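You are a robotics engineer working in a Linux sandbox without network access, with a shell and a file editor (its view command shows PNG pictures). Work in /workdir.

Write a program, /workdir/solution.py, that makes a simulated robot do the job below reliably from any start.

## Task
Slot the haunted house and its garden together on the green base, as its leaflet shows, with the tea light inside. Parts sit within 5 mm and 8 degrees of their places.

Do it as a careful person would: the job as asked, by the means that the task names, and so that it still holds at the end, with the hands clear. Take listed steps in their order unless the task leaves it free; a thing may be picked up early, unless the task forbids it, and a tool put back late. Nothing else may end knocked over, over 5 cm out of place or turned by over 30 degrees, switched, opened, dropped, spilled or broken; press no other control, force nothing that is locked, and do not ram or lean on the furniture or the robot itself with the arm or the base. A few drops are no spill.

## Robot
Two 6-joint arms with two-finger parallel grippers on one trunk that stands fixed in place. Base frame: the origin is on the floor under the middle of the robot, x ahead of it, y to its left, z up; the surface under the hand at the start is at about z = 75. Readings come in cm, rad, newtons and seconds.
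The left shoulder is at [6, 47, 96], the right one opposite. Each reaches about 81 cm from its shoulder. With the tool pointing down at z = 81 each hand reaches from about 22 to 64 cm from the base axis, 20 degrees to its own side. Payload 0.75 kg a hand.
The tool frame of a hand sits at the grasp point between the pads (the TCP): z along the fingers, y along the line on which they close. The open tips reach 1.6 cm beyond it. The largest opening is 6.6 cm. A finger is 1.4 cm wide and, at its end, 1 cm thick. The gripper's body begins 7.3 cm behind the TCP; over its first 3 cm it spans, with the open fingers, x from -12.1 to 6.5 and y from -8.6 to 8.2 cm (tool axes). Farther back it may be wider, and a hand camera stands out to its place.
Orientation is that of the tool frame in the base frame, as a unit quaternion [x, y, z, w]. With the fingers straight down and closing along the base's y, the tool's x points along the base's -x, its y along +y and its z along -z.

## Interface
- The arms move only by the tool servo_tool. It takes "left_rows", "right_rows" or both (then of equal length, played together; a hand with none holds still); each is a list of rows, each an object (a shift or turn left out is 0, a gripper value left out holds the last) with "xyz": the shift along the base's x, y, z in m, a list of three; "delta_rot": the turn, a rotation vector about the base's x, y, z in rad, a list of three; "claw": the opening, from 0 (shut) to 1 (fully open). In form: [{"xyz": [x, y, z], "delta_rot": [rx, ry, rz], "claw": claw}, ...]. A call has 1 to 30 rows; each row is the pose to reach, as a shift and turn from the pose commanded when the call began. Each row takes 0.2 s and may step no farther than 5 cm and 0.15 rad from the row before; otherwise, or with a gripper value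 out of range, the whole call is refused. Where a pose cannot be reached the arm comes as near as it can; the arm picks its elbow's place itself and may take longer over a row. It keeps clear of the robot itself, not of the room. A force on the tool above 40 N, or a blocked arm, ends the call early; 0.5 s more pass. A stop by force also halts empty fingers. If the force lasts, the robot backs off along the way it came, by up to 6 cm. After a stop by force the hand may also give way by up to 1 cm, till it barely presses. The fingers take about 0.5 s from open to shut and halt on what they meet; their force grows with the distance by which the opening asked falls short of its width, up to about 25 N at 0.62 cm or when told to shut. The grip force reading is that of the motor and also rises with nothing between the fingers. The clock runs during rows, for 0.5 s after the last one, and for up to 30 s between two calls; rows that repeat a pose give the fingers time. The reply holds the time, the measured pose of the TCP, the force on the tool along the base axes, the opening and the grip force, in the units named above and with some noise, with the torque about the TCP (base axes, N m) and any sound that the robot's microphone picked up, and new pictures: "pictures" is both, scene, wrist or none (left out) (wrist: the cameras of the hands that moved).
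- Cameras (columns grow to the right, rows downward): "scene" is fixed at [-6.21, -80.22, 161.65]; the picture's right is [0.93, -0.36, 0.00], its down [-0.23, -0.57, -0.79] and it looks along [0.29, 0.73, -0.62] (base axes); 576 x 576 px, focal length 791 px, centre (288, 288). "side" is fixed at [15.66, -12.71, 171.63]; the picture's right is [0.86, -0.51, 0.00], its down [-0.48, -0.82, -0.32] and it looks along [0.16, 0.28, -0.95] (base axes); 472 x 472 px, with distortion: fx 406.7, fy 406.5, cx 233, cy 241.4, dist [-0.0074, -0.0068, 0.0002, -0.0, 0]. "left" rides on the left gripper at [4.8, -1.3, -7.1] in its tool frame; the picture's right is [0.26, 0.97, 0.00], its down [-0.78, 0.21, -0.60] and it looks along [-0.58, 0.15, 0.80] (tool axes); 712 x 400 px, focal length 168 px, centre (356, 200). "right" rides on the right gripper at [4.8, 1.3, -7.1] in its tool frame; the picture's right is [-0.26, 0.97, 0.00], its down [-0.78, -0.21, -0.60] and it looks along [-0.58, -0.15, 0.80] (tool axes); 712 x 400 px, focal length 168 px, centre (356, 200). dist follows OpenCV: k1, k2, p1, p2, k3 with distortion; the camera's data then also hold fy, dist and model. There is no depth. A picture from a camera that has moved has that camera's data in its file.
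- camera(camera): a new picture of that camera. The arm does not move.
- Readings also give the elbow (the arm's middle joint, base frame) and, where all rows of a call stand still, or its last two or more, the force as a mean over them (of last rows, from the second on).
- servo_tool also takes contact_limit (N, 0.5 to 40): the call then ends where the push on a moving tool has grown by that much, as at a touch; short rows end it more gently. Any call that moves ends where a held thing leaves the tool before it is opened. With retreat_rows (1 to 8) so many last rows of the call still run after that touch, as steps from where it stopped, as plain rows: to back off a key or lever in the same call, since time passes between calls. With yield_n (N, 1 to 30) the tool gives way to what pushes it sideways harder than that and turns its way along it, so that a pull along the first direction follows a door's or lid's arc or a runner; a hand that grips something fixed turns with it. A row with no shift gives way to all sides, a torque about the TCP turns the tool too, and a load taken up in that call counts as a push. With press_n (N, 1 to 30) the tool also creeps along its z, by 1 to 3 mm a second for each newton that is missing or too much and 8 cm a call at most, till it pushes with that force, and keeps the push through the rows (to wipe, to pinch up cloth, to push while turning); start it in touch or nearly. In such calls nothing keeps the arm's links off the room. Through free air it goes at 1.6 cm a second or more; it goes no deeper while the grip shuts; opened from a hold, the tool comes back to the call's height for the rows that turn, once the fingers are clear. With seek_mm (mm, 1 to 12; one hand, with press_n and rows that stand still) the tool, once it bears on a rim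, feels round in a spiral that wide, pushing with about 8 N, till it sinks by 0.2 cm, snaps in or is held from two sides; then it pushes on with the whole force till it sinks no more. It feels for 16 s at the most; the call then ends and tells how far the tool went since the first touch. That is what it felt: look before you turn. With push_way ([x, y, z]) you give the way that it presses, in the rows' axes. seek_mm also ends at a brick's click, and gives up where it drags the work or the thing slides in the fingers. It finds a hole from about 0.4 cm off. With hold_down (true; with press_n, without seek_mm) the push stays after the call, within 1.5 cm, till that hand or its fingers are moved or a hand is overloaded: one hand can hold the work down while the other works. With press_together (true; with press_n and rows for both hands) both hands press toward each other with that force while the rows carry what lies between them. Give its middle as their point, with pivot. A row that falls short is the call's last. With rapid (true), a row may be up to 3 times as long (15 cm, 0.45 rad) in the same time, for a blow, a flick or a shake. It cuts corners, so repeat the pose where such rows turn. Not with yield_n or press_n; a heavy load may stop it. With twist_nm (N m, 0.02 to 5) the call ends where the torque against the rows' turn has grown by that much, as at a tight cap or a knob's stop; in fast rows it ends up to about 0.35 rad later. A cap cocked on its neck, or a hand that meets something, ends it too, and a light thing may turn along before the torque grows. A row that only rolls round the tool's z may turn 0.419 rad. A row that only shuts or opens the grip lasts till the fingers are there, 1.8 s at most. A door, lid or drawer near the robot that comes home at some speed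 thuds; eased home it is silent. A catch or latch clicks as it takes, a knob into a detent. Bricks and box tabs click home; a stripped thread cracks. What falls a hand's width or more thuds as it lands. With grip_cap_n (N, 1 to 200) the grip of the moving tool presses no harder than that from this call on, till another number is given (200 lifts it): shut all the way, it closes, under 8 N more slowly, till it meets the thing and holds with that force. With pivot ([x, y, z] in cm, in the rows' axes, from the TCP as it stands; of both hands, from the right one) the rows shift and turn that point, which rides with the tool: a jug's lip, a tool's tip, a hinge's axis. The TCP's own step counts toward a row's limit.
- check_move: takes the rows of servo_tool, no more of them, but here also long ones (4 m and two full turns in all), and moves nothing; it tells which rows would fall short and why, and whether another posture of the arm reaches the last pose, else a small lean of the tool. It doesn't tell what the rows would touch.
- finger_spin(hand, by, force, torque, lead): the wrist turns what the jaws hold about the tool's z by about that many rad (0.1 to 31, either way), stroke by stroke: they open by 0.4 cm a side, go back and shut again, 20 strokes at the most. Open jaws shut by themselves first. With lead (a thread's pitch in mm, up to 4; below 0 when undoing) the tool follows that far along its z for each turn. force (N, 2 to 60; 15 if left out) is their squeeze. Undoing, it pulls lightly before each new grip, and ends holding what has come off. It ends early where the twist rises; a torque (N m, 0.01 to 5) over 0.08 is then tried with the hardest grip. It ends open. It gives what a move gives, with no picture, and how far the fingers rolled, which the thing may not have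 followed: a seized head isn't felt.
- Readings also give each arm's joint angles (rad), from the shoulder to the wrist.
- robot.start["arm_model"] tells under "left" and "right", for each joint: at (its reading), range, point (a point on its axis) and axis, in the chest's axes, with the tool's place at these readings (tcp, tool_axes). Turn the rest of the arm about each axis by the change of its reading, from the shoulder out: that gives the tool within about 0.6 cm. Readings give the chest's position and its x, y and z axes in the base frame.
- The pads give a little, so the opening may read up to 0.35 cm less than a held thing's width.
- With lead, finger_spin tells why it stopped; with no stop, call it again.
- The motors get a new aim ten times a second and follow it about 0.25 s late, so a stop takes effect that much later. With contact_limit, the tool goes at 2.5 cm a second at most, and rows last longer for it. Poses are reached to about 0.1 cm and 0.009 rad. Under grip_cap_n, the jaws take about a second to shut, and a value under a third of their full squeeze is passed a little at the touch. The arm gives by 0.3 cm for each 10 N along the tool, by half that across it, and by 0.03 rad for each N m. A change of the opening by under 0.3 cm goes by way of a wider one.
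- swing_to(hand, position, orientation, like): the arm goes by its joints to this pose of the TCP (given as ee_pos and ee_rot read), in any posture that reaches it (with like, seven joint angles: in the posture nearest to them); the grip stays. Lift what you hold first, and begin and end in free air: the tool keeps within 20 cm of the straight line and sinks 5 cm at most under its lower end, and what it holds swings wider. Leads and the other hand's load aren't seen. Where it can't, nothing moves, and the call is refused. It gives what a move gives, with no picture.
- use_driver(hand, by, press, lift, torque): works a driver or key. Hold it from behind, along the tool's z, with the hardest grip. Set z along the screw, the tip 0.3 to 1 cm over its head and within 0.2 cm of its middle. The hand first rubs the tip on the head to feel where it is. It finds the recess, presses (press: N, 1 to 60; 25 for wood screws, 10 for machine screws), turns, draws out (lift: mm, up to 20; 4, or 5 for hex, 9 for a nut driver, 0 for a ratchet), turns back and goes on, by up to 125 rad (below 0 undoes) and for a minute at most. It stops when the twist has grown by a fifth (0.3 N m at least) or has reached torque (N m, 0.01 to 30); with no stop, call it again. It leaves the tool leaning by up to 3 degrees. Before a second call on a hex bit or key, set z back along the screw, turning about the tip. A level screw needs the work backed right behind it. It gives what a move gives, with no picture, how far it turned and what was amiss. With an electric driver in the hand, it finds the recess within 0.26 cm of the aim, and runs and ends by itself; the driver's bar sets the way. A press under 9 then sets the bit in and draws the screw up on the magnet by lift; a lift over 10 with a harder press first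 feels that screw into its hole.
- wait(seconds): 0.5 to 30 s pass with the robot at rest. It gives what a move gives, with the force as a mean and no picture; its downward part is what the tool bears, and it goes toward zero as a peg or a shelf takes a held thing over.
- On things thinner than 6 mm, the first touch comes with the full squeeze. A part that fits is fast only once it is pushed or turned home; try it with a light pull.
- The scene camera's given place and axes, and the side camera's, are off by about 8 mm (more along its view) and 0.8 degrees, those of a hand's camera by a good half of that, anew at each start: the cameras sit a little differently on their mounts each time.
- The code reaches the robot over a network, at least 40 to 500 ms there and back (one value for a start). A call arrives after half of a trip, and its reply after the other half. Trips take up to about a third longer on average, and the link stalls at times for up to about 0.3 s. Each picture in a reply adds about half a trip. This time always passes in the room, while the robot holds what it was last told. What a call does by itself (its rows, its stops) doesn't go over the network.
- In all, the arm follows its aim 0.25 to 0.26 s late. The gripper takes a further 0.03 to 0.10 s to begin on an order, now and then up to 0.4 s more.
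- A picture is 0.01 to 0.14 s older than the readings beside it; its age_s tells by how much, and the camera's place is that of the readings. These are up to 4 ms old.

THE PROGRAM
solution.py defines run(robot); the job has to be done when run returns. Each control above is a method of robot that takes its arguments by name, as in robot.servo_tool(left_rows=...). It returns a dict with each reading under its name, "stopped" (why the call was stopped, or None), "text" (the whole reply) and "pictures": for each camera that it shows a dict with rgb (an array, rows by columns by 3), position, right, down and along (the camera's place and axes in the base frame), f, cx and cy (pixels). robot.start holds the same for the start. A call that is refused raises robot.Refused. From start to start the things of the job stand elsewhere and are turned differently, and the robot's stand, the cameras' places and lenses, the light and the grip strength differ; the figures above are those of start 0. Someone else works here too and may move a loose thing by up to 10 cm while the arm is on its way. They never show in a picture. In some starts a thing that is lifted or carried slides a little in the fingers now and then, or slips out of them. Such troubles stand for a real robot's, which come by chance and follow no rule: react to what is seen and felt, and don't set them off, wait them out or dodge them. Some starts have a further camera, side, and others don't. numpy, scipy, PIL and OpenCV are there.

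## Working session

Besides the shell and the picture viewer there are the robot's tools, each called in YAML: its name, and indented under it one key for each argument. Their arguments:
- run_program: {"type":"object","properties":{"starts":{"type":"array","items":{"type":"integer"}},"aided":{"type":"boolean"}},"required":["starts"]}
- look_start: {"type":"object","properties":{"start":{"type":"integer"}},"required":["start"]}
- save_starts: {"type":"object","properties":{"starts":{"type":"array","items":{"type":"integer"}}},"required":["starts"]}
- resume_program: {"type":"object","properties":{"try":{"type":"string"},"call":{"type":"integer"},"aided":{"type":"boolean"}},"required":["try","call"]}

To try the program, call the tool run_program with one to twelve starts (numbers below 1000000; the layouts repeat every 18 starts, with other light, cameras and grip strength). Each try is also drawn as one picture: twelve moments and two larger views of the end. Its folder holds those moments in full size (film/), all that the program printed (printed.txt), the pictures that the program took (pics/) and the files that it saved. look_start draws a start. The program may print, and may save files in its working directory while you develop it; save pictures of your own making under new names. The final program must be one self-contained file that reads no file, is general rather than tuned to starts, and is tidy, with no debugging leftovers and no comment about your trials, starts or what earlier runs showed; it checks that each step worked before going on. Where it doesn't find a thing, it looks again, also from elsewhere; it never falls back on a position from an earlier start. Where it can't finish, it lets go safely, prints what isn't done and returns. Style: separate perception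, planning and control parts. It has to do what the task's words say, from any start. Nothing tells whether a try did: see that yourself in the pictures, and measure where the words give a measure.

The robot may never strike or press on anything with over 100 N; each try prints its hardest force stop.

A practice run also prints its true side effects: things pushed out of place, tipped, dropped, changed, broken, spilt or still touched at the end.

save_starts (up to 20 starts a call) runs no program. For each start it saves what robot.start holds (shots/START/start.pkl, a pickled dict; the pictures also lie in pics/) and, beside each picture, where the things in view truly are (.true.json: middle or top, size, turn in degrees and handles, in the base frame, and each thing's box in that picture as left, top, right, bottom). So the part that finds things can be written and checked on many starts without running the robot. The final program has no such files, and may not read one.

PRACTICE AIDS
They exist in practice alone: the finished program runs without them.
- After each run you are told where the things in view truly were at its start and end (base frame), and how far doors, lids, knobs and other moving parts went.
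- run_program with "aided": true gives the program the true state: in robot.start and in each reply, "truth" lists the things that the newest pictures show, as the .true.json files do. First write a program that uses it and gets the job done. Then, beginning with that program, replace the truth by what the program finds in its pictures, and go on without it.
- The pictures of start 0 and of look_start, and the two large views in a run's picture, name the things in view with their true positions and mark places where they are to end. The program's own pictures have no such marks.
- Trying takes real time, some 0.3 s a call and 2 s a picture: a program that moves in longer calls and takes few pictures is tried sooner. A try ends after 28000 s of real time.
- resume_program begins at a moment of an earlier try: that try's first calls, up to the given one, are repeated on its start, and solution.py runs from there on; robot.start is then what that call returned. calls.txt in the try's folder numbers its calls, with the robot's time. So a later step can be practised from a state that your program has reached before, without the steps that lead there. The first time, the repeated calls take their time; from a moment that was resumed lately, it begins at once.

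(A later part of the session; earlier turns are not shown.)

```bash
cd /workdir && cat dev/r5.py && cat dev/fake.py && cat dev/devblock.py && cat dev/hooks.py && cat dev/r1.py && cat dev/ed.py
```

```text
import sys;sys.path.insert(0,'dev')
from lk import *
import eng
rng=np.random.default_rng(1);bad=0;n=0;M=dict(CAMERA_MOUNT)
for d in sorted(glob.glob('/workdir/runs/016_start*')+glob.glob('/workdir/runs/025_start*')):
    r=d.split('/')[-1].replace('_start','.')
    Ls=list(itertools.islice(looks(r),0,400));e=pickle.load(open(d+'/end.pkl','rb'))
    out=[]
    for k,s in enumerate(SIDES):
        ref=None;pick=[]
        for lo,hi in ((1.5,2.2),(3.5,5.8),(6.3,7)):
            c=[L for L in Ls if any(a==s for a,_ in L['views']) and lo<L['before']['gaps'][s]<hi and not any(p==s for n,p in L['before']['parent'].items() if 'eye' not in n)]
            if c: pick.append(c[0])
        vs=[[v for v in views_of(L,world_of(L['before'])) if v.side==s][0] for L in pick]
        for t in range(3):
            w=world_of(Ls[0]['before'])
            CAMERA_MOUNT[s]=M[s] if t==0 else ref@from_twist(rng.standard_normal(6)*spread((0.4,0.4,0.9),0.4))
            t0=time.time();ok=fit_mount(w,vs);dt=time.time()-t0
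            sh=[round(track(w.copy(),v,s).share,2) for v in vs]
            if t==0: ref=w.local[eye(s)];out.append(f"{ok} {np.array(sh)} {np.linalg.norm((ref-e['local'][eye(s)])[:3,3]):.2f} {dt:.1f}s")
            else:
                err=np.linalg.norm((w.local[eye(s)]-ref)[:3,3]);n+=1
                if err>0.3 or not ok: bad+=1;out.append(f"BAD {np.array(sh)} {err:.2f} from {to_twist(inverse(ref)@CAMERA_MOUNT[s])[:3]} {dt:.1f}s")
    print(r,' | '.join(out),flush=True)
print(bad,n)
"""kinematic stand-in: no pictures; the world is its own truth"""
import sys;sys.path.insert(0,'dev')
import eng
from eng import *
from truth import truth
model=pickle.load(open('/workdir/dev/model.pkl','rb'))
class Fake:
    class Refused(Exception): pass
    def __init__(s,k):
        s.start=pickle.load(open(f'shots/{k}/start.pkl','rb'));s.start['arm_model']=model
        s.ch={a:Chain(model[a],np.array([0,0,96.])) for a in SIDES}
        s.q={a:np.array(s.start[a+'_joint angles'])[Chain.JOINTS] for a in SIDES};s.c={a:s.q[a].copy() for a in SIDES}
        s.gap={a:6.6 for a in SIDES};s.calls=0;s.rows=0;s.pics=0;s.job=None;s.minclear=9;s.floor=None
    def servo_tool(s,pictures=None,contact_limit=None,**rows):
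        s.calls+=1;w=s.job.world
        for key,rs in rows.items():
            a=key[:-5];T0=s.ch[a].forward(s.c[a]);last=T0;assert 1<=len(rs)<=30;s.rows+=len(rs)
            for r in rs:
                T=moved(T0,100*np.array(r['xyz']));T[:3,:3]=Rotation.from_rotvec(r.get('delta_rot',[0,0,0])).as_matrix()@T0[:3,:3]
                st=to_twist(inverse(last)@T);assert np.linalg.norm(st[:3])<5 and np.linalg.norm(st[3:])<.15,st;last=T
                c=s.ch[a].solve(T);assert c is not None
                if np.abs(c-s.c[a]).max()>.5: print('   JUMP',a,c,s.c[a])
                s.c[a]=c;q=np.clip(s.q[a],c-DEAD_BAND,c+DEAD_BAND)
                n=w.held(a)
                if n and s.floor is not None and (z1:=(s.ch[a].forward(q)@w.local[n])[2,3])<s.floor-.05:
                    z0=(s.ch[a].forward(s.q[a])@w.local[n])[2,3];s.q[a]=s.q[a]+np.clip((z0-s.floor)/(z0-z1),0,1)*(q-s.q[a])
                else: s.q[a]=q
                if 'claw' in r: s.gap[a]=r['claw']*6.6 if r['claw']>0 else s.width
            if pictures: s.pics+=1
        rep={'stopped':None,'text':'','pictures':{a:None for a in SIDES}}
        for a in SIDES: rep[a+'_wrist_force']=[0,0,np.clip(2+12*(s.ch[a].forward(s.q[a])-s.ch[a].forward(np.clip(s.q[a],s.c[a]-DEAD_BAND,s.c[a]+DEAD_BAND)))[2,3],-3,30)];rep[a+'_joint angles']=np.insert(s.q[a],2,0);rep[a+'_finger_gap']=s.gap[a]
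        return rep
def layout(k):
    T=truth(k);g=lambda n:[t for t in T if n in t['name']];L={}
    l=g('lawn')[0];L['base']=pose(*l['centre'][:2],76.5,yaw=l['yaw']+90)
    L['wall rack']=pose(g('rear')[0]['centre'][0]-10.5,g('rear')[0]['centre'][1],76.5);L['garden rack']=G=pose(g('moon')[0]['centre'][0]-8.8,g('moon')[0]['centre'][1],76.5)
    L['roof']=pose(l['centre'][0]+16,l['centre'][1]+4,75+EAVES,yaw=90+l['yaw']+90)
    L['tea light']=pose(G[0,3]+8,G[1,3]+15,75)
    for n,p in zip(('first pumpkin','second pumpkin'),sorted(g('pump'),key=lambda p:np.hypot(p['centre'][0]-6,p['centre'][1]-47))):
        tip=0 if p['tilt']<10 else 48 if p['tilt']<80 else 110
        L[n]=moved(resting(SHAPES[n],tip,p['yaw']),[*p['centre'][:2],75])
    return L
def layall(w,n,T):
    r=contents(w,n);lay(w,n,T)
    for p,pl in r.items(): w.put(p,n,pl,IN_SLOT)
def main(k):
    R=Fake(k);J=Job(R);R.job=J;L=layout(k);w=J.world
    eng.track=lambda *a:Sighting(50,1)
    def find(world,views,name,around=None,guesses=(),least=0,decoys=()):
        if name not in world.local: layall(world,name,L[name])
        return True
    eng.find=find
    put0=Job.put;take0=Job.take
    def put(name,place):
        side=w.parent[name]
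        R.floor=place.frame(w)[2,3];T=place.frame(w)@inverse(w.local[name]);q=w.chains[side].solve(T);print(f'   put {name} {side}','clear',Obstacles(w,side,name,False).clearances(q,opening(name,inverse(w.local[name]),True)),'lean %.0f'%angle_between(T[:3,2],-UP),T[:3,3],T[:3,0],place.parent,place.final,'' if place.final else place.local[:3,3])
        try: put0(J,name,place)
        finally: R.floor=None
        L[name]=w.frame(name)
    def take(name,tr):
        R.width=hold_of(name,tr.grip).width;T=tr.source@tr.grip
        print(f'   take {name} {tr.side} lean {angle_between(T[:3,2],-UP):.0f} stretch {stretch(w.chains[tr.side],T):.2f}',w.chains[tr.side].solve(T),'pinch',apply(tr.grip,TIP))
        take0(J,name,tr)
    J.put=put;J.take=take
    t=time.time();fit0=J.fit
    def fit(n,*a,**kw):
        t1=time.time();c=R.calls,R.rows,R.pics
        ok=fit0(n,*a,**kw);print(k,n,ok,'cpu %.1f'%(time.time()-t1),'calls',R.calls-c[0],'rows',R.rows-c[1],'pics',R.pics-c[2],flush=True)
        return ok
    J.fit=fit;J.run()
    print('TOTAL',k,time.time()-t,R.calls,R.rows,R.pics)
if __name__=='__main__':
    for k in sys.argv[1:]: main(int(k))


# ---- development hooks ----
import os, pickle, time, json, traceback
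np.set_printoptions(precision=2, suppress=True, linewidth=200)
_CFG = json.load(open('/workdir/dev/cfg.json'))
_S = dict(n=0, t=0, log=[], looks=[], truth=None, cpu=0)
_print = print
def _trace(*a):
    with open('trace.txt', 'a') as o: _print(*a, file=o)
def print(*a, **k): _trace(*a); _print(*a, **k)
def say(*a): _trace(f"[{_S['n']} {_S['t']:.0f}s]", *a)
class _Robot:
    def __init__(s, robot): s.r = robot; s.start = robot.start; s.Refused = robot.Refused
    def __getattr__(s, name):
        def call(**k):
            rep = getattr(s.r, name)(**k); _S['n'] += 1; _S['t'] = rep.get('time_s', _S['t'])
            if rep.get('truth'): _S['truth'] = rep['truth']
            _S['log'].append(dict(n=_S['n'], name=name, args=k, **{a: b for a, b in rep.items() if a != 'pictures'}))
            if rep.get('stopped'): say('   STOP', str(rep['stopped'])[:110])
            t = rep.get('text', '')
            for line in t.split('\n'):
                if 'sound' in line.lower() or 'short' in line.lower() or 'heard' in line.lower(): say('   TEXT', line[:200])
            return rep
        return call
def _snap(w):
    return {k: copy.copy(v) for k, v in w.__dict__.items() if k != 'chains'}
_track0 = track
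def track(world, view, name):
    r = _track0(world, view, name)
    view.__dict__.setdefault('seen', {})[name] = (round(float(r.amount)), round(float(r.share), 2))
    return r
_best0 = track_best
def track_best(world, views, name, *a):
    r = _best0(world, views, name, *a)
    for v, s in zip(views, r): v.__dict__.setdefault('seen', {})[name] = (round(float(s.amount)), round(float(s.share), 2))
    return r
_pictures0 = Arms.pictures
def _pictures(self, sides):
    views = _pictures0(self, sides)
    _S['looks'].append(dict(n=_S['n'], before=_snap(self.world), views=[(v.side, cv2.imencode('.png', self.reply['pictures'][v.side]['rgb'])[1]) for v in views], truth=self.reply.get('truth')))
    return views
Arms.pictures = _pictures
def _rel(T): return f"{T[:3,3]} {np.degrees(to_twist(T)[3:])}"
def _logged(f, held):
    def g(self, *a, **k):
        _S['depth'] = _S.get('depth', 0) + 1
        try: r = f(self, *a, **k)
        finally: _S['depth'] -= 1
        if _S['depth'] or not _S['looks']: return r
        w = self.world; L = _S['looks'][-1]; focus = a[0] if held else k.get('focus')
        L.update(after=_snap(w), focus=focus, seen=[dict(v.seen) for v in self.views])
        with open('looks.pkl', 'ab') as o: pickle.dump(L, o)
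        _S['looks'].clear()
        msg = ' | '.join(f"{v.side[0]}: base {v.seen.get('base')}" + (f" F {v.seen.get(focus)}" if focus else '') for v in self.views)
        if focus and focus in w.local:
            msg += f"  in base {_rel(w.within(focus, 'base'))}"
            if w.parent[focus] in SIDES: msg += f" tip {pinch_frame(w, focus)[:3,3]} lean {angle_between(w.local[focus][:3,2], -UP):.0f} {r}"
        bad = [(v.side[0], n, s) for v in self.views for n, s in v.seen.items() if s[0] > 35 and s[1] < 0.35 and n != focus]
        say('   look', msg, bad or '')
        return r
    return g
Job.look = _logged(Job.look, False); Job.look_at_load = _logged(Job.look_at_load, True)
_find0 = find
def find(world, views, name, *a, **k):
    t = time.process_time(); r = _find0(world, views, name, *a, **k)
    say('   find', name, len(views), r, f"{world.parent[name]} {_rel(world.frame(name))} tilt {angle_between(world.frame(name)[:3,2], UP):.0f}" if r else '', f"{time.process_time() - t:.1f}s")
    return r
def _wrap(cls, name, show=lambda *a, **k: '', after=None):
    f = getattr(cls, name, None)
    if f is None: return
    def g(self, *a, **k):
        if show: say(name, show(self, *a, **k))
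        r = f(self, *a, **k)
        if after: say(' ', name, '->', after(self, r, *a, **k))
        return r
    setattr(cls, name, g)
exec(open('/workdir/dev/hooks.py').read())
def run(robot):
    R = _Robot(robot)
    if _CFG.get('state'):
        R.start = dict(robot.start); R.start['pictures'] = {a: dict(f=168, cx=356, cy=200, rgb=np.zeros((400, 712, 3))) for a in SIDES}
        R.start.setdefault('arm_model', pickle.load(open('/workdir/dev/model.pkl', 'rb')))
    job = Job(R); steps = list(STEPS); t0 = time.process_time()
    fit0 = job.fit
    def fit(name, *a, **k):
        if _CFG.get('only') and name not in _CFG['only']: return job.in_place(name)
        if _CFG.get('state') and job.in_place(name) and not k.get('unsure'): return True
        pickle.dump(dict(world=_snap(job.world), aim=job.arms.aim, play=job.arms.play, extra={k: v for k, v in job.__dict__.items() if k not in ('world', 'arms', 'views', 'sightings', 'fit', 'survey', 'pair_pumpkins')}), open(f"state_{_S['n']}.pkl", 'wb'))
        say('=====', name, k or ''); return fit0(name, *a, **k)
    job.fit = fit
    if _CFG.get('state'):
        st = pickle.load(open(_CFG['state'], 'rb')); job.world.__dict__.update(st['world']); job.world.read(robot.start)
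        job.arms.aim, job.arms.play = st['aim'], st['play']; job.__dict__.update(st['extra']); job.survey = job.pair_pumpkins = lambda: None; globals()['hemmed_in'] = lambda *a: False
        _S['n'] = int(_CFG['state'].split('_')[-1][:-4])
    try: exec(open(_CFG['exp']).read(), globals() | dict(job=job, world=job.world, arms=job.arms, G=globals())) if _CFG.get('exp') else job.run()
    except Exception: print('\n'.join(l[:160] for l in traceback.format_exc().split('\n') if '^^' not in l))
    finally:
        pickle.dump(_S['log'], open('log.pkl', 'wb')); say('cpu', time.process_time() - t0)
        pickle.dump(_snap(job.world), open('end.pkl', 'wb'))
_wrap(Job, 'take', lambda s, n, t: f"{n} {t.side} lean {angle_between((t.source @ t.grip)[:3,2], -UP):.0f} pinch {apply(t.grip, TIP)} at {t.source[:3,3]} tilt {angle_between(t.source[:3,2], UP):.0f} -> {t.place.parent} {t.place.final}")
_wrap(Job, 'put', lambda s, n, p: f"{n} {s.world.parent[n]} {p.parent} {p.final} {p.local[:3,3]}")
_wrap(Job, 'sits', None, lambda s, r, w: f"{r} h {w.height():.2f} {np.array(deviation(w.name, s.world.frame(w.name), w.place.frame(s.world)))} {(inverse(w.place.frame(s.world)) @ s.world.frame(w.name))[:3,3]}")
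_wrap(Job, 'enter', None, lambda s, r, w, e: f"{w.name} e {e} aside {w.aside} h {w.height():.2f} off {s.arms.miss(w.side, w.tool(w.height()), w.foot())[:2]} F {s.arms.push(w.side):.1f}")
_lower0 = Job.lower
def _lower(s, w, floor, force):
    _S['steps'] = []; _S['way'] = w
    try: _lower0(s, w, floor, force)
    finally: say(f"  lower {w.name} floor {floor} force {force}: " + ' '.join(_S.pop('steps')))
Job.lower = _lower
_wrap(Job, 'true_up', lambda s, w: _rel(s.world.within(w.name, 'base')), lambda s, r, w: _rel(s.world.within(w.name, 'base')))
_wrap(Job, 'search', lambda s, *a: a)
_wrap(Job, 'survey', lambda s: '', lambda s, r: '\n'.join(f"{n} {_rel(s.world.frame(n))}" for n in s.world.things() if n not in RACKED) + f"\n{ {k: np.degrees(v) for k, v in s.world.offset.items()} }")
_wrap(Job, 'park', lambda s, a: a)
_wrap(Arms, 'grip', None, lambda s, r, side, gap: f"{gap:.2f} gap {s.world.gaps[side]} force {s.reply[side + '_gripper_force']}")
_settle0 = Arms.settle
def _settle(s, side, tool, about, *a, **k):
    n = _S['n']; r = _settle0(s, side, tool, about, *a, **k); m = s.miss(side, tool, about)
    say(f"    settle {_S['n'] - n} calls -> {r:.1f} {m[:3]} {np.degrees(m[3:])}"); return r
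Arms.settle = _settle
_line0 = Arms.line
def _line(s, side, tool, *b, **k):
    a = s.world.frame(side); r = _line0(s, side, tool, *b, **k)
    if 'steps' in _S: _S['steps'].append(f"{_S['way'].height():.2f}({s.push(side):.0f}){'' if r else '!'}")
    elif k or not r: say(f"    line {r} asked {tool[:3,3] - a[:3,3]} got {s.world.frame(side)[:3,3] - a[:3,3]} force {s.reply[side + '_wrist_force']} gap {s.world.gaps[side]}")
    return r
Arms.line = _line
_wrap(Job, 'review', lambda s, n: '', lambda s, r, n: r)
_dip0 = Arms.dip
def _dip(s, side, depth, **k):
    a = s.world.frame(side); r = _dip0(s, side, depth, **k)
    say(f"    dip {r} asked {depth:.2f} got {s.world.frame(side)[:3,3] - a[:3,3]} force {s.reply[side + '_wrist_force']}")
    return r
Arms.dip = _dip
import sys;sys.path.insert(0,'dev')
from lk import *
import time
L=next(looks('25.61',[323]));w=world_of(L['after'])
name='forked tree'
tr=plan_transfer(w,name);print(tr.cost,tr.side,tr.place.local[:3,3])
way=Descent(w,name,tr.place)
print('top',way.top,w.chains['left'].forward(way.top)[:3,3],'slant',way.slant)
t=Traveller(w,'left')
print('start',t.start,w.frame('left')[:3,3],t.clearance(t.start),t.clearance(way.top))
print(t.obstacles.clearances(t.start,0.2),t.obstacles.clearances(way.top,0.2))
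print(w.chains['left'].limits)
for h in (0,92,97,102,108,114):
    tops=[t.raised(tool,h-tool[2,3]) if h>(tool:=t.chain.forward(e))[2,3] else e for e in (t.start,way.top)]
    if any(x is None for x in tops): print(h,[x is None for x in tops]);continue
    st=[t.start,*tops,way.top]
    for a,b in zip(st,st[1:]):
        cs=[np.r_[t.obstacles.clearances(a+s*(b-a),0.2),t.obstacles.part_clearance(name,t.chain.forward(a+s*(b-a))@t.grip)] for s in np.linspace(0,1,20)]
        print(h,np.min(cs,0),np.argmin(cs,0))
def sub(f,a,b,n=1):
    import glob
    p=glob.glob('/workdir/dev/src/'+f+'*')[0] if not f.startswith('/') else f;s=open(p).read();assert s.count(a)>=1,(f,a);assert n!=1 or s.count(a)==1,(f,a,s.count(a));open(p,'w').write(s.replace(a,b))
def between(f,a,b,new):
    import glob
    p=glob.glob('/workdir/dev/src/'+f+'*')[0];s=open(p).read();assert s.count(a)==1,(a,s.count(a));i=s.index(a);j=s.index(b,i+1) if b else len(s);open(p,'w').write(s[:i]+new+s[j:])
```

```bash
cd /workdir && for s in 70 59 61; do echo "#### $s"; grep -nE "^[a-z ]+: |=====|STOP|TEXT" runs/025_$s*/trace.txt | cut -c1-170 | head -50; done; ls runs | tail -15
```

```text
#### 70
#### 59
#### 61
024_start43
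024_start48
024_start54
025_start57
025_start58
025_start59
025_start61
025_start64
025_start65
025_start66
025_start67
025_start69
025_start70
025_start71
025_start86grep: runs/025_70*/trace.txt: No such file or directory
grep: runs/025_59*/trace.txt: No such file or directory
grep: runs/025_61*/trace.txt: No such file or directory
```

```bash
cd /workdir && for s in 70 59 61; do echo "#### $s"; grep -nE "^[a-z ]+: |=====|STOP|TEXT" runs/025_start$s/trace.txt | cut -c1-170 | head -42; done
```

```text
#### 70
36:[23 115s] ===== tea light 
37:tea light: no grip was found for it
43:tea light: no grip was found for it
70:[58 204s] ===== door wall 
94:[91 270s] ===== rear wall 
117:[119 320s] ===== first side wall 
127:first side wall: the place is out of reach
130:first side wall: the place is out of reach
133:first side wall: the place is out of reach
136:first side wall: the place is out of reach
139:first side wall: the place is out of reach
162:[176 426s] ===== second side wall 
190:[214 492s] ===== roof 
217:[253 561s] ===== bat 
244:[292 633s] ===== forked tree 
297:[367 793s] ===== tall tree 
348:[441 955s] ===== gravestone 
394:[505 1098s] ===== ghost 
409:[531 1158s]    STOP stopped in row 1 (right hand): the force on the tool changed by as much as was asked; the commanded pose now l
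418:[542 1173s] ===== moon 
448:[581 1242s] ===== first pumpkin 
477:[622 1337s] ===== second pumpkin 
506:[662 1432s] ===== gate 
529:[694 1498s] ===== first fence 
553:[729 1570s] ===== second fence 
#### 59
46:[42 192s] ===== tea light 
69:[68 259s] ===== door wall 
92:[101 326s] ===== rear wall 
114:[126 378s] ===== first side wall 
143:[173 463s] ===== second side wall 
171:[215 537s] ===== roof 
180:roof: it is not in the fingers
195:[244 613s]    TEXT left hand out of reach, approached as far as the arm can: row 3 (row 3: the arm is stretched; short by 0.5 cm and 0.122 rad)
211:[267 659s] ===== bat 
280:bat: it does not go in
321:bat: it does not go in
360:bat: it does not go in
398:bat: it does not go in
440:bat: it does not go in
482:bat: it does not go in
515:[729 1474s]    STOP stopped in row 1 (left hand): the force on the tool changed by as much as was asked; the commanded pose now li
522:bat: it does not go in
524:[738 1495s]    STOP stopped in row 11 (left hand): the force on the tool changed by as much as was asked; the commanded pose now l
527:[740 1498s] ===== forked tree 
573:[797 1629s] ===== tall tree 
574:tall tree: no grip was found for it
579:tall tree: no grip was found for it
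584:tall tree: no grip was found for it
589:tall tree: no grip was found for it
594:tall tree: no grip was found for it
599:tall tree: no grip was found for it
604:tall tree: no grip was found for it
609:tall tree: no grip was found for it
610:[825 1726s] ===== gravestone 
655:[887 1874s] ===== ghost 
679:[922 1954s] ===== moon 
702:[954 2012s] ===== first pumpkin 
738:first pumpkin: no grip was found for it
743:first pumpkin: no grip was found for it
748:first pumpkin: no grip was found for it
753:first pumpkin: no grip was found for it
758:first pumpkin: no grip was found for it
763:first pumpkin: no grip was found for it
768:first pumpkin: no grip was found for it
769:[1026 2237s] ===== second pumpkin 
825:[1094 2406s] ===== gate 
849:[1128 2482s] ===== first fence 
#### 61
29:[14 86s] ===== tea light 
52:[43 171s] ===== door wall 
74:[69 224s] ===== rear wall 
98:[99 282s] ===== first side wall 
126:[142 366s] ===== second side wall 
154:[185 445s] ===== roof 
181:[215 504s] ===== bat 
230:[276 650s] ===== forked tree 
265:forked tree: the arm did not get through
269:forked tree: the arm did not get through
273:forked tree: the arm did not get through
277:forked tree: the arm did not get through
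281:forked tree: the arm did not get through
285:forked tree: the arm did not get through
289:forked tree: the arm did not get through
290:[337 1213s]    STOP stopped in row 9 (left hand): the force on the tool changed by as much as was asked; the commanded pose now li
293:[339 1218s] ===== gravestone 
318:[377 1297s] ===== ghost 
346:[420 1389s] ===== moon 
360:[441 1430s]    STOP stopped in row 1 (right hand): the force on the tool changed by as much as was asked; the commanded pose now l
368:[451 1444s] ===== first pumpkin 
427:[522 1638s] ===== second pumpkin 
456:[565 1738s] ===== gate 
501:[634 1883s] ===== first fence 
524:[670 1970s] ===== second fence 
```

```bash
cd /workdir && sed -n '171,282p' runs/025_start59/trace.txt | cut -c1-210
```

```text
[215 537s] ===== roof 
[215 537s] take roof left lean 9 pinch [0.   0.   0.74] at [59.72 20.59 79.96] tilt 0 -> base True
[217 543s]    look l: base (69, 0.82) F (227, 0.87)  in base [16.36  8.61  3.51] [ -0.03  -0.   -93.44] 
[218 546s]     settle 1 calls -> 0.3 [-0.07  0.05  0.09] [-0.11  0.08 -0.17]
[219 548s]     line True asked [ 0.09  0.04 -2.13] got [-0.15  0.07 -2.3 ] force [-4.1, 3.0, 1.1] gap 1.91
[220 549s]    look l: base (111, 0.72) F (237, 0.88)  in base [16.31  8.61  3.47] [  0.03   0.04 -93.48] 
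[222 553s]     settle 2 calls -> 0.2 [-0.02  0.    0.01] [ 0.35 -0.38  0.24]
[223 554s]   grip -> 0.00 gap 0.28 force 24.0
[225 557s]     line True asked [0.  0.  1.6] got [ 0.07 -0.26  1.41] force [5.8, -2.9, -1.9] gap 0.28
roof: it is not in the fingers
[226 558s] search ('roof', array([59.84, 20.51, 75.  ]))
[228 562s]    look l: base (70, 0.91) 
[230 568s]    look l: base (404, 0.76) 
[230 568s]    find roof 2 True None [59.02 20.23 79.89] [ -0.04  -0.09 -84.6 ] tilt 0 6.6s
[230 568s] take roof left lean 9 pinch [0.   0.   0.74] at [59.02 20.23 79.89] tilt 0 -> base True
[233 588s]    look l: base (21, 0.9) F (166, 0.85)  in base [15.61  8.38  3.44] [ -0.03   0.01 -85.55] 
[234 591s]     settle 1 calls -> 1.0 [ 0.1  -0.24  0.04] [ 0.12 -0.38 -0.43]
[235 594s]     line True asked [ 0.09  0.24 -2.07] got [-0.06  0.3  -1.96] force [0.1, -0.4, 1.6] gap 1.93
[236 595s]    look l: base (13, 0.82) F (225, 0.86)  in base [15.59  8.38  3.45] [ -0.    -0.01 -85.52] 
[237 597s]     settle 1 calls -> 0.9 [-0.11  0.11 -0.02] [ 0.55 -0.1   0.22]
[238 599s]   grip -> 0.00 gap 0.24 force 24.0
[240 602s]     line True asked [0.  0.  1.6] got [-0.11  0.1   1.16] force [-0.1, 0.9, -3.3] gap 0.24
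[242 604s]    look l: base (0, 0.0) F (182, 0.88)  in base [15.54  8.49  7.82] [ -0.26   0.44 -85.94] tip [-0.01  0.09  0.63] lean 9 True 
[242 604s] put roof left base True [ 3.   0.  10.4]
[244 613s]    TEXT left hand out of reach, approached as far as the arm can: row 3 (row 3: the arm is stretched; short by 0.5 cm and 0.122 rad)
[248 628s]    look r: base (92, 0.77) F (168, 0.85) | l: base (304, 0.85) F (179, 0.88)  in base [ 2.89 -0.24 16.7 ] [-0.72 -2.61 90.1 ] tip [-0.01  0.09  0.63] lean 9 True 
[253 637s]     settle 5 calls -> 1.5 [-0.08  0.19 -0.2 ] [ 0.77 -0.21  0.07]
[254 638s]    look l: base (340, 0.87) F (181, 0.88)  in base [ 3.29  0.09 12.79] [-1.26 -0.49 89.97] tip [-0.01  0.09  0.64] lean 9 True 
[256 641s]     settle 2 calls -> 0.6 [ 0.01 -0.09  0.12] [-0.21 -0.67 -0.1 ]
[257 643s]     dip True asked 0.47 got [ 0.08 -0.06 -0.07] force [1.8, -1.3, 2.3]
[258 644s]     dip True asked 0.40 got [-0.08  0.06 -0.46] force [-2.4, 2.0, -0.1]
[258 644s]     settle 0 calls -> 0.6 [ 0.08 -0.01  0.  ] [-0.03 -0.82 -0.14]
[258 644s]   enter -> roof e 1.8 aside 0 h 1.64 off [ 0.05 -0.05] F -0.1
[262 649s]   lower roof floor None force 8.0: 1.03(2) 0.55(1) 0.10(2) 0.03(9)
[263 650s]    look r: base (102, 0.76) F (166, 0.83) | l: base (370, 0.86) F (181, 0.89)  in base [ 3.1   0.03 10.4 ] [ 0.02  0.03 90.23] tip [-0.03  0.09  0.65] lean 9 True [('l', 'leaflet', (60, 0.0))]
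[263 650s]   sits -> True h -0.00 [0.11 0.24] [ 0.03 -0.1  -0.  ]
[263 650s] true_up [ 3.1   0.03 10.4 ] [ 0.02  0.03 90.23]
[263 650s]   true_up -> [ 3.1   0.03 10.4 ] [ 0.02  0.03 90.23]
[265 655s]   grip -> 1.10 gap 1.16 force 0.0
[267 659s]    look r: base (96, 0.74) F (176, 0.84) | l: base (359, 0.85) F (153, 0.88)  in base [ 3.18  0.03 10.4 ] [-0.07 -0.16 90.34] 
[267 659s] ===== bat 
[267 659s] take bat right lean 27 pinch [0.   0.   2.05] at [ 46.58 -17.88  75.62] tilt 0 -> base False
[270 674s]    look r: base (60, 0.81) F (57, 0.89)  in base [  3.17 -29.83  -0.9 ] [-0.08  0.04  0.15] 
[272 679s]     settle 2 calls -> 0.4 [-0.02  0.02 -0.11] [-0.42 -0.42  0.21]
[273 680s]     line True asked [-0.   -0.04 -1.72] got [-0.08 -0.08 -1.72] force [1.0, 0.6, 2.6] gap 1.9
[273 680s]     settle 0 calls -> 0.6 [-0.03 -0.07  0.02] [-0.25  0.01 -0.01]
[274 682s]   grip -> 0.00 gap 0.26 force 24.1
[276 685s]     line True asked [0.  0.  1.6] got [ 0.03 -0.04  1.58] force [0.1, -0.9, -2.7] gap 0.27
[278 688s]    look r: base (0, 0.0) F (37, 0.84)  in base [  3.13 -29.85   2.54] [ 1.56  0.76 -1.02] tip [-0.02 -0.25  2.02] lean 26 True 
[278 688s] put bat right base False [-7.4 -7.8 -1. ]
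[278 688s] park left
[283 710s]    look l: base (305, 0.88) F (30, 0.55) | r: base (539, 0.81) F (26, 0.67)  in base [-7.52 -8.    2.41] [-1.29 -0.12 -0.14] tip [-0.03 -0.15  1.93] lean 26 True 
[285 716s]     settle 2 calls -> 0.6 [-0.02 -0.02  0.11] [-0.51 -0.52 -0.15]
[286 716s]    look r: base (589, 0.78) F (24, 0.66)  in base [-7.34 -7.63  0.34] [0.99 0.53 0.09] tip [-0.03 -0.14  1.95] lean 26 True 
[286 716s]     settle 0 calls -> 0.7 [ 0.03 -0.03  0.16] [-0.6  -0.81 -0.08]
[287 719s]     dip True asked 0.44 got [-0.14 -0.15 -0.58] force [-0.8, -0.8, 2.0]
[287 719s]     settle 0 calls -> 0.6 [ 0.08 -0.04  0.  ] [-0.54 -0.93 -0.13]
[287 719s]   enter -> bat e 1.0 aside 0 h 0.75 off [0.1  0.01] F 2.0
[290 723s]   lower bat floor None force 8.0: 0.44(2) -0.11(2) -0.13(6)
[291 724s]    look l: base (285, 0.88) F (22, 0.68) | r: base (568, 0.78) F (24, 0.57)  in base [-7.4  -7.73 -1.05] [ 0.94  0.91 -0.06] tip [-0.03 -0.13  1.92] lean 26 True 
[291 724s]   sits -> True h -0.05 [0.08 1.31] [ 0.    0.07 -0.05]
[293 730s]   grip -> 1.10 gap 1.07 force 0.1
[295 733s]    look l: base (317, 0.89) F (28, 0.69) | r: base (505, 0.82) F (34, 0.84)  in base [-7.38 -7.73 -1.02] [-0.34 -0.8   0.36] 
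[295 733s] take bat left lean 9 pinch [0.   1.25 1.6 ] at [35.96  4.22 75.45] tilt 1 -> roof True
[295 733s] park right
[298 748s]    look l: base (374, 0.85) F (42, 0.82)  in base [-7.41 -7.72 -1.02] [-0.12 -0.18  0.55] 
[299 752s]     settle 1 calls -> 0.8 [-0.09  0.07  0.23] [-0.38 -0.36  0.09]
[300 753s]     line True asked [-0.05  0.11 -2.49] got [-0.05  0.29 -2.59] force [0.2, 0.3, 1.8] gap 1.91
[300 753s]     settle 0 calls -> 0.8 [ 0.16 -0.   -0.12] [ 0.28 -0.21  0.19]
[301 755s]   grip -> 0.00 gap 0.25 force 23.7
[303 758s]     line True asked [0.  0.  1.6] got [0.09 0.07 1.35] force [0.2, -0.1, -3.4] gap 0.25
[305 761s]    look l: base (403, 0.78) F (26, 0.72)  in base [-7.33 -7.52  3.33] [1.07 0.12 1.08] tip [ 0.02 -0.91  1.23] lean 9 True 
[305 761s] put bat left roof True [0.   0.   0.41]
[309 778s]    look r: base (119, 0.68) F (23, 0.84) | l: base (184, 0.78) F (12, 0.48)  in base [ 2.95 -0.53 15.85] [  -2.97    5.29 -179.74] tip [ 0.01 -0.85  1.15] lean 9 True 
[310 782s]     settle 1 calls -> 0.4 [-0.03  0.05  0.02] [0.08 0.11 0.08]
[311 784s]    look l: base (204, 0.83) F (22, 0.73)  in base [ 3.11 -0.07 12.99] [   1.03    0.65 -179.42] tip [ 0.02 -0.87  1.18] lean 9 True 
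[311 784s]     settle 0 calls -> 0.6 [-0.05  0.03  0.08] [ 0.51  0.13 -0.36]
[312 787s]     dip True asked 0.53 got [-0.11 -0.01 -0.56] force [-1.9, 0.6, 0.6]
[312 787s]     settle 0 calls -> 0.8 [-0.1  -0.04 -0.  ] [ 0.32  0.23 -0.32]
[312 787s]   enter -> bat e 1.78 aside 0 h 1.64 off [-0.14 -0.01] F 0.6
[316 792s]   lower bat floor None force 8.0: 1.35(3) 0.99(3) 0.59(5) 0.60(8)
[317 793s]    look r: base (108, 0.72) F (19, 0.62) | l: base (202, 0.84) F (18, 0.6)  in base [ 3.12  0.06 11.32] [   0.69    0.65 -179.32] tip [-0.01 -0.83  1.11] lean 9 True 
[317 793s]   sits -> False h 0.53 [0.54 0.57] [ 0.03 -0.08  0.53]
[320 801s]    look r: base (110, 0.71) F (22, 0.83) | l: base (208, 0.81) F (21, 0.75)  in base [ 3.12  0.1  13.54] [   0.74    0.36 -179.31] tip [ 0.   -0.85  1.13] lean 9 True 
[323 807s]     settle 3 calls -> 0.9 [ 0.02 -0.12 -0.1 ] [-0.04  0.36  0.23]
[324 808s]     dip True asked 0.70 got [-0.2   0.19 -0.71] force [-3.2, 2.3, 0.3]
[325 809s]     settle 1 calls -> 0.7 [-0.09  0.01  0.15] [0.51 0.91 0.3 ]
[325 809s]   enter -> bat e 1.78 aside 0 h 1.51 off [-0.13  0.04] F -0.6
[328 813s]   lower bat floor None force 9.0: 1.04(2) 0.73(2) 0.66(10)
[329 814s]    look r: base (107, 0.7) F (18, 0.63) | l: base (194, 0.81) F (18, 0.7)  in base [ 3.13  0.01 11.3 ] [  -0.67    0.62 -179.9 ] tip [-0.01 -0.87  1.14] lean 9 True 
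[329 814s]   sits -> False h 0.51 [0.51 0.64] [ 0.04 -0.02  0.51]
[332 821s]    look r: base (103, 0.67) F (23, 0.84) | l: base (193, 0.8) F (23, 0.74)  in base [ 3.15  0.13 13.47] [  -0.7     0.65 -179.33] tip [-0.   -0.85  1.13] lean 9 True 
[337 829s]     settle 5 calls -> 1.7 [-0.13  0.05  0.18] [ 0.62  2.24 -0.02]
[338 830s]    look l: base (197, 0.82) F (21, 0.71)  in base [ 2.88  0.02 12.82] [  -2.69    2.18 -179.64] tip [ 0.   -0.85  1.15] lean 10 True 
[340 834s]     settle 2 calls -> 0.7 [ 0.06  0.01 -0.09] [-0.09 -0.1   0.03]
[341 836s]     dip True asked 0.69 got [-0.17  0.09 -0.66] force [0.6, -0.3, 1.9]
[341 836s]     settle 0 calls -> 0.5 [-0.07  0.04 -0.  ] [ 0.01  0.24 -0.05]
[341 836s]   enter -> bat e 1.78 aside 0.17 h 1.71 off [-0.11  0.07] F 1.9
[346 842s]   lower bat floor None force 10.0: 1.22(2) 0.85(2) 0.55(5) 0.54(8) 0.50(12)
[347 843s]    look r: base (106, 0.68) F (18, 0.65) | l: base (190, 0.83) F (18, 0.67)  in base [ 3.25  0.01 11.3 ] [   0.85   -1.48 -179.7 ] tip [-0.   -0.85  1.13] lean 9 True 
[347 843s]   sits -> False h 0.51 [0.51 1.27] [ 0.02 -0.03  0.51]
[350 850s]    look r: base (109, 0.67) F (22, 0.85) | l: base (207, 0.8) F (25, 0.76)  in base [ 3.21  0.01 13.25] [  -0.15   -1.7  -179.47] tip [-0.   -0.86  1.11] lean 9 True 
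[351 854s]     settle 1 calls -> 0.7 [-0.02  0.03 -0.06] [-0.83  0.45 -0.18]
[352 855s]     dip True asked 0.67 got [ 0.04  0.04 -0.53] force [-5.1, 3.6, 0.4]
[352 855s]     settle 0 calls -> 0.7 [0.09 0.02 0.  ] [-0.71  0.33 -0.14]
[352 855s]   enter -> bat e 1.78 aside -0.17 h 1.81 off [0.05 0.05] F 0.4
[357 861s]   lower bat floor None force 11.0: 1.47(2) 1.10(7) 1.12(8) 1.01(11) 1.10(13)
[358 862s]    look r: base (111, 0.7) F (19, 0.7) | l: base (194, 0.84) F (20, 0.71)  in base [ 3.89 -0.02 11.87] [   1.54   -1.06 -179.17] tip [-0.01 -0.83  1.11] lean 9 True 
[358 862s]   sits -> False h 1.09 [1.14 1.24] [-0.39 -0.    1.08]
bat: it does not go in
[362 870s]    look l: base (195, 0.79) F (18, 0.72)  in base [ 4.11 -0.06 15.53] [   1.79   -0.43 -178.83] tip [-0.   -0.83  1.12] lean 10 True 
[362 870s] put bat left roof True [0.   0.   0.41]
```

```bash
cd /workdir && sed -n '518,580p' runs/025_start59/trace.txt | cut -c1-210; sed -n '702,745p' runs/025_start59/trace.txt | cut -c1-210
```

```text
[729 1474s]   enter -> bat e 1.78 aside -0.17 h 1.71 off [-0.03  0.03] F -1.4
[732 1477s]   lower bat floor None force 11.0: 1.04(4) 1.05(6) 1.04(12)
[733 1478s]    look r: base (122, 0.71) F (21, 0.7) | l: base (184, 0.83) F (22, 0.67)  in base [ 4.2  -0.1  11.83] [  -0.51    0.74 -179.44] tip [-0.01 -0.84  1.14] lean 9 True 
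[733 1478s]   sits -> False h 1.07 [1.14 0.51] [-0.39  0.01  1.07]
bat: it does not go in
[735 1483s] park right
[738 1495s]    STOP stopped in row 11 (left hand): the force on the tool changed by as much as was asked; the commanded pose now l
[738 1495s]     line False asked [ 0.    0.   -5.03] got [ 0.09 -0.12 -3.4 ] force [1.0, -2.4, 1.4] gap 0.25
[739 1496s]   grip -> 1.10 gap 1.1 force 0.0
[740 1498s] ===== forked tree 
[740 1498s] take forked tree right lean 18 pinch [0.   1.75 6.3 ] at [54.97 -9.87 76.46] tilt 0 -> base False
[742 1505s]    look r: base (202, 0.72) F (67, 0.87)  in base [ 11.88 -21.43  -0.12] [0.18 0.09 0.51] 
[743 1508s]     settle 1 calls -> 0.5 [-0.03 -0.04 -0.16] [ 0.43 -0.04  0.21]
[744 1511s]     line True asked [ 0.03 -0.02 -3.94] got [-0.11 -0.16 -3.78] force [2.1, 1.0, 1.7] gap 1.97
[745 1512s]     settle 1 calls -> 0.4 [-0.01 -0.03 -0.  ] [-0.54  0.44 -0.03]
[746 1514s]   grip -> 0.00 gap 0.27 force 23.3
[748 1516s]     line True asked [0.  0.  1.6] got [-0.02 -0.02  1.37] force [0.1, 0.0, -3.3] gap 0.27
[750 1519s]    look r: base (211, 0.75) F (35, 0.86)  in base [ 12.07 -21.38   4.11] [ 0.57 -0.59 -1.25] tip [ 0.05 -1.79  6.27] lean 18 True 
[750 1519s] put forked tree right base False [  1.  -10.3   0. ]
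[750 1519s] park left
[754 1536s]    look l: base (454, 0.85) F (76, 0.86) | r: base (358, 0.77) F (31, 0.81)  in base [  0.67 -10.27   3.91] [-1.15  0.19  0.21] tip [ 0.03 -1.79  6.21] lean 19 True 
[756 1541s]     settle 2 calls -> 0.8 [-0.04  0.08  0.05] [-0.63 -0.41 -0.01]
[757 1543s]    look r: base (362, 0.8) F (31, 0.88)  in base [  1.1  -10.29   1.4 ] [1.28 0.35 0.21] tip [ 0.02 -1.79  6.18] lean 18 True 
[757 1543s]     settle 0 calls -> 0.8 [0.02 0.08 0.11] [-0.94 -0.67 -0.21]
[758 1545s]     dip True asked 0.50 got [-0.03  0.05 -0.12] force [0.4, 2.1, 1.6]
[759 1546s]     dip True asked 0.39 got [-0.04 -0.1  -0.36] force [-2.4, -2.0, 2.5]
[759 1546s]     settle 0 calls -> 0.3 [ 0.02 -0.01  0.  ] [-1.17 -0.76 -0.19]
[759 1546s]   enter -> forked tree e 1.0 aside 0 h 0.92 off [0.05 0.03] F 2.5
[763 1551s]   lower forked tree floor None force 8.0: 0.30(2) 0.12(4) 0.06(8) 0.04(11)
[764 1552s]    look l: base (446, 0.86) F (60, 0.85) | r: base (362, 0.8) F (25, 0.85)  in base [  1.07 -10.54  -0.06] [0.5  0.76 0.19] tip [ 0.03 -1.78  6.22] lean 19 True 
[764 1552s]   sits -> True h -0.06 [0.31 0.93] [ 0.07 -0.24 -0.06]
[766 1557s]   grip -> 1.10 gap 1.08 force 0.1
[768 1560s]    look l: base (452, 0.86) F (84, 0.86) | r: base (288, 0.77) F (55, 0.72)  in base [  1.07 -10.56  -0.07] [-0.79 -0.1   0.32] 
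[768 1560s] take forked tree left lean 1 pinch [0.   1.75 6.3 ] at [44.28  1.18 76.42] tilt 1 -> base True
[768 1560s] park right
[771 1573s]    look l: base (208, 0.8) F (59, 0.75)  in base [  1.06 -10.56  -0.08] [-0.91 -0.09  0.58] 
[772 1576s]     settle 1 calls -> 0.9 [-0.2  -0.15  0.28] [-0.06 -0.04  0.09]
[773 1579s]     line True asked [-0.15 -0.21 -4.45] got [-0.33 -0.16 -4.46] force [0.7, 0.3, 0.7] gap 1.95
[775 1581s]     settle 2 calls -> 0.9 [-0.1   0.1  -0.08] [ 0.31 -0.21 -0.18]
[776 1582s]   grip -> 0.00 gap 0.25 force 23.7
[778 1585s]     line True asked [0.  0.  1.6] got [ 0.05 -0.06  1.37] force [0.0, 0.4, -2.9] gap 0.25
[780 1588s]    look l: base (197, 0.8) F (30, 0.6)  in base [  1.22 -10.77   4.56] [-0.75 -0.86  0.55] tip [-0.01  1.8   6.19] lean 0 True [('l', 'roof', (134, 0.29))]
[780 1588s] put forked tree left base True [ 4.3 10.   0. ]
[785 1609s]    look r: base (267, 0.73) F (73, 0.87) | l: base (345, 0.82) F (29, 0.82)  in base [4.2  9.73 4.62] [-0.73 -0.    0.2 ] tip [-0.02  1.82  6.2 ] lean 0 True 
[786 1612s]     settle 1 calls -> 0.7 [-0.01 -0.03 -0.16] [-0.3   0.23  0.14]
[787 1613s]    look l: base (349, 0.85) F (29, 0.78)  in base [4.45 9.98 1.57] [-0.04 -0.63 -0.06] tip [-0.02  1.82  6.21] lean 0 True 
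[787 1613s]     settle 0 calls -> 0.8 [ 0.01 -0.08 -0.06] [-0.25  0.11  0.06]
[788 1616s]     dip True asked 0.67 got [-0.11  0.07 -0.63] force [1.8, 0.7, 2.2]
[788 1616s]     settle 0 calls -> 0.4 [-0.   -0.07  0.  ] [-0.27  0.08 -0.05]
[788 1616s]   enter -> forked tree e 1.0 aside 0 h 0.93 off [ 0.04 -0.1 ] F 2.2
[792 1620s]   lower forked tree floor None force 8.0: 0.49(2) 0.09(3) -0.01(9) -0.01(13)
[793 1621s]    look r: base (256, 0.75) F (54, 0.85) | l: base (383, 0.84) F (23, 0.69)  in base [ 4.33 10.06 -0.06] [ 0.08 -0.29  0.03] tip [-0.02  1.8   6.19] lean 0 True 
[793 1621s]   sits -> True h -0.06 [0.08 0.3 ] [ 0.03  0.06 -0.06]
[795 1626s]   grip -> 1.10 gap 1.08 force 0.1
[797 1629s]    look r: base (242, 0.73) F (77, 0.82) | l: base (298, 0.76) F (45, 0.7)  in base [ 4.35 10.06 -0.03] [0.19 0.14 0.48] 
[797 1629s] ===== tall tree 
tall tree: no grip was found for it
[797 1629s] search ('tall tree', array([ 55.01, -18.47,  80.84]))
[799 1637s]    look r: base (0, 0.0) 
[801 1643s]    look r: base (306, 0.66) 
[801 1643s]    find tall tree 2 True garden rack [ 55.04 -18.58  75.62] [-0.52 -0.57  0.19] tilt 1 5.9s
tall tree: no grip was found for it
[801 1643s] search ('tall tree', array([ 54.98, -18.53,  81.02]))
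[954 2012s] ===== first pumpkin 
[954 2012s] search ('first pumpkin', array([64.63, -7.84, 76.22]))
[956 2019s]    look r: base (144, 0.88) [('r', 'leaflet', (185, 0.28)), ('r', 'roof', (85, 0.18))]
[958 2026s]    look r: base (355, 0.82) [('r', 'leaflet', (88, 0.34))]
[958 2026s]    find first pumpkin 2 True None [64.81 -7.38 75.74] [  46.49   30.8  -109.26] tilt 47 3.3s
[958 2026s] take first pumpkin right lean 44 pinch [-0.18 -0.15  0.66] at [64.81 -7.38 75.74] tilt 47 -> base False
[960 2038s]    look r: base (0, 0.0) F (63, 0.63)  in base [ 21.53 -18.95  -0.84] [  42.62   31.38 -109.46] 
[962 2043s]     settle 2 calls -> 0.9 [ 0.09  0.21 -0.02] [ 0.97  0.45 -0.13]
[963 2045s]     line True asked [-0.09  0.23 -2.31] got [ 0.09 -0.06 -2.11] force [-4.2, -4.9, 4.1] gap 4.58
[964 2046s]    look r: base (0, 0.0) F (65, 0.63)  in base [ 21.39 -18.77  -0.86] [  42.21   33.99 -110.74] [('r', 'leaflet', (84, 0.07))]
[968 2051s]     settle 4 calls -> 1.6 [0.31 0.18 0.09] [ 0.61 -0.94 -0.43]
[969 2053s]   grip -> 0.00 gap 2.6 force 23.9
[971 2056s]     line True asked [0.  0.  1.6] got [-0.27 -0.21  0.13] force [16.5, 6.9, -8.0] gap 2.6
[973 2060s]    look r: base (0, 0.0) F (63, 0.46)  in base [ 19.74 -16.94   9.22] [  36.93   40.3  -112.17] tip [-0.1   0.34  0.74] lean 33 True 
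[973 2060s] put first pumpkin right base False [-4.73 -0.97  0.66]
[973 2060s] park left
[980 2095s]    look l: base (177, 0.76) F (24, 0.42) | r: base (272, 0.78) F (71, 0.51)  in base [-4.49 -1.61  4.15] [-25.65 -38.81  57.04] tip [-0.07  0.28  0.76] lean 32 True [('r', 'roof', (133, 0.14))]
[981 2098s]     settle 1 calls -> 0.8 [ 0.38 -0.1   0.21] [-2.9  -3.42 -0.23]
[983 2101s]     settle 2 calls -> 0.8 [ 0.04 -0.13  0.01] [ 0.27  0.43 -0.1 ]
[984 2102s]    look r: base (298, 0.83) F (71, 0.52)  in base [-4.86 -0.76  1.17] [-25.28 -44.91  56.17] tip [-0.1   0.36  0.7 ] lean 32 True 
[984 2102s]     settle 0 calls -> 0.8 [-0.03 -0.14 -0.14] [ 0.87  0.78 -0.19]
[985 2105s]     dip True asked 0.61 got [ 0.03 -0.01  0.01] force [-1.3, -2.4, 6.3]
[986 2106s]     dip True asked 0.61 got [-0.1   0.08  0.01] force [-1.6, -3.6, 9.7]
[987 2107s]     dip True asked 0.63 got [ 0.14 -0.01 -0.15] force [-4.1, -7.0, 12.0]
[987 2107s]   enter -> first pumpkin e 0.0 aside 0 h 0.39 off [-0.23 -0.14] F 12.0
[988 2108s]   lower first pumpkin floor None force 8.0: 0.45(13)
[989 2109s]    look l: base (150, 0.76) F (25, 0.48) | r: base (285, 0.83) F (60, 0.46)  in base [-4.72 -0.54  0.82] [-22.8  -40.56  56.77] tip [-0.03  0.19  0.82] lean 28 True [('l', 'roof', (181, 0.31))]
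[989 2109s]   sits -> True h 0.16 [0.47 3.5 ] [0.43 0.11 0.1 ]
[991 2114s]   grip -> 3.86 gap 3.83 force 0.3
[993 2117s]    look l: base (181, 0.68) F (29, 0.03) | r: base (340, 0.77) F (58, 0.0)  in base [-4.73 -0.97  0.66] [-25.05 -43.44  56.27] [('l', 'roof', (183, 0.32))]
[993 2117s]    find first pumpkin 2 True None [41.84 10.83 77.28] [-44.02  30.05  93.6 ] tilt 47 1.8s
[994 2121s] search ('first pumpkin', array([41.65, 11.53, 77.96]))
[994 2121s] park right
[998 2135s]    look l: base (279, 0.82) [('l', 'roof', (182, 0.13))]
[1000 2139s]    look l: base (294, 0.83) [('l', 'roof', (185, 0.13))]
[1000 2139s]    find first pumpkin 2 True None [41.88 10.97 77.25] [-44.64  27.41  91.71] tilt 47 1.6s
first pumpkin: no grip was found for it
[1000 2139s] search ('first pumpkin', array([41.67, 11.66, 77.94]))
[1002 2147s]    look l: base (291, 0.84) [('l', 'roof', (177, 0.12))]
[1004 2153s]    look l: base (369, 0.85) 
[1004 2153s]    find first pumpkin 2 True None [41.8  11.01 77.25] [-43.8   31.11  97.73] tilt 47 1.6s
first pumpkin: no grip was found for it
[1004 2153s] search ('first pumpkin', array([41.59, 11.71, 77.93]))
[1006 2164s]    look l: base (295, 0.84) [('l', 'roof', (159, 0.09))]
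```

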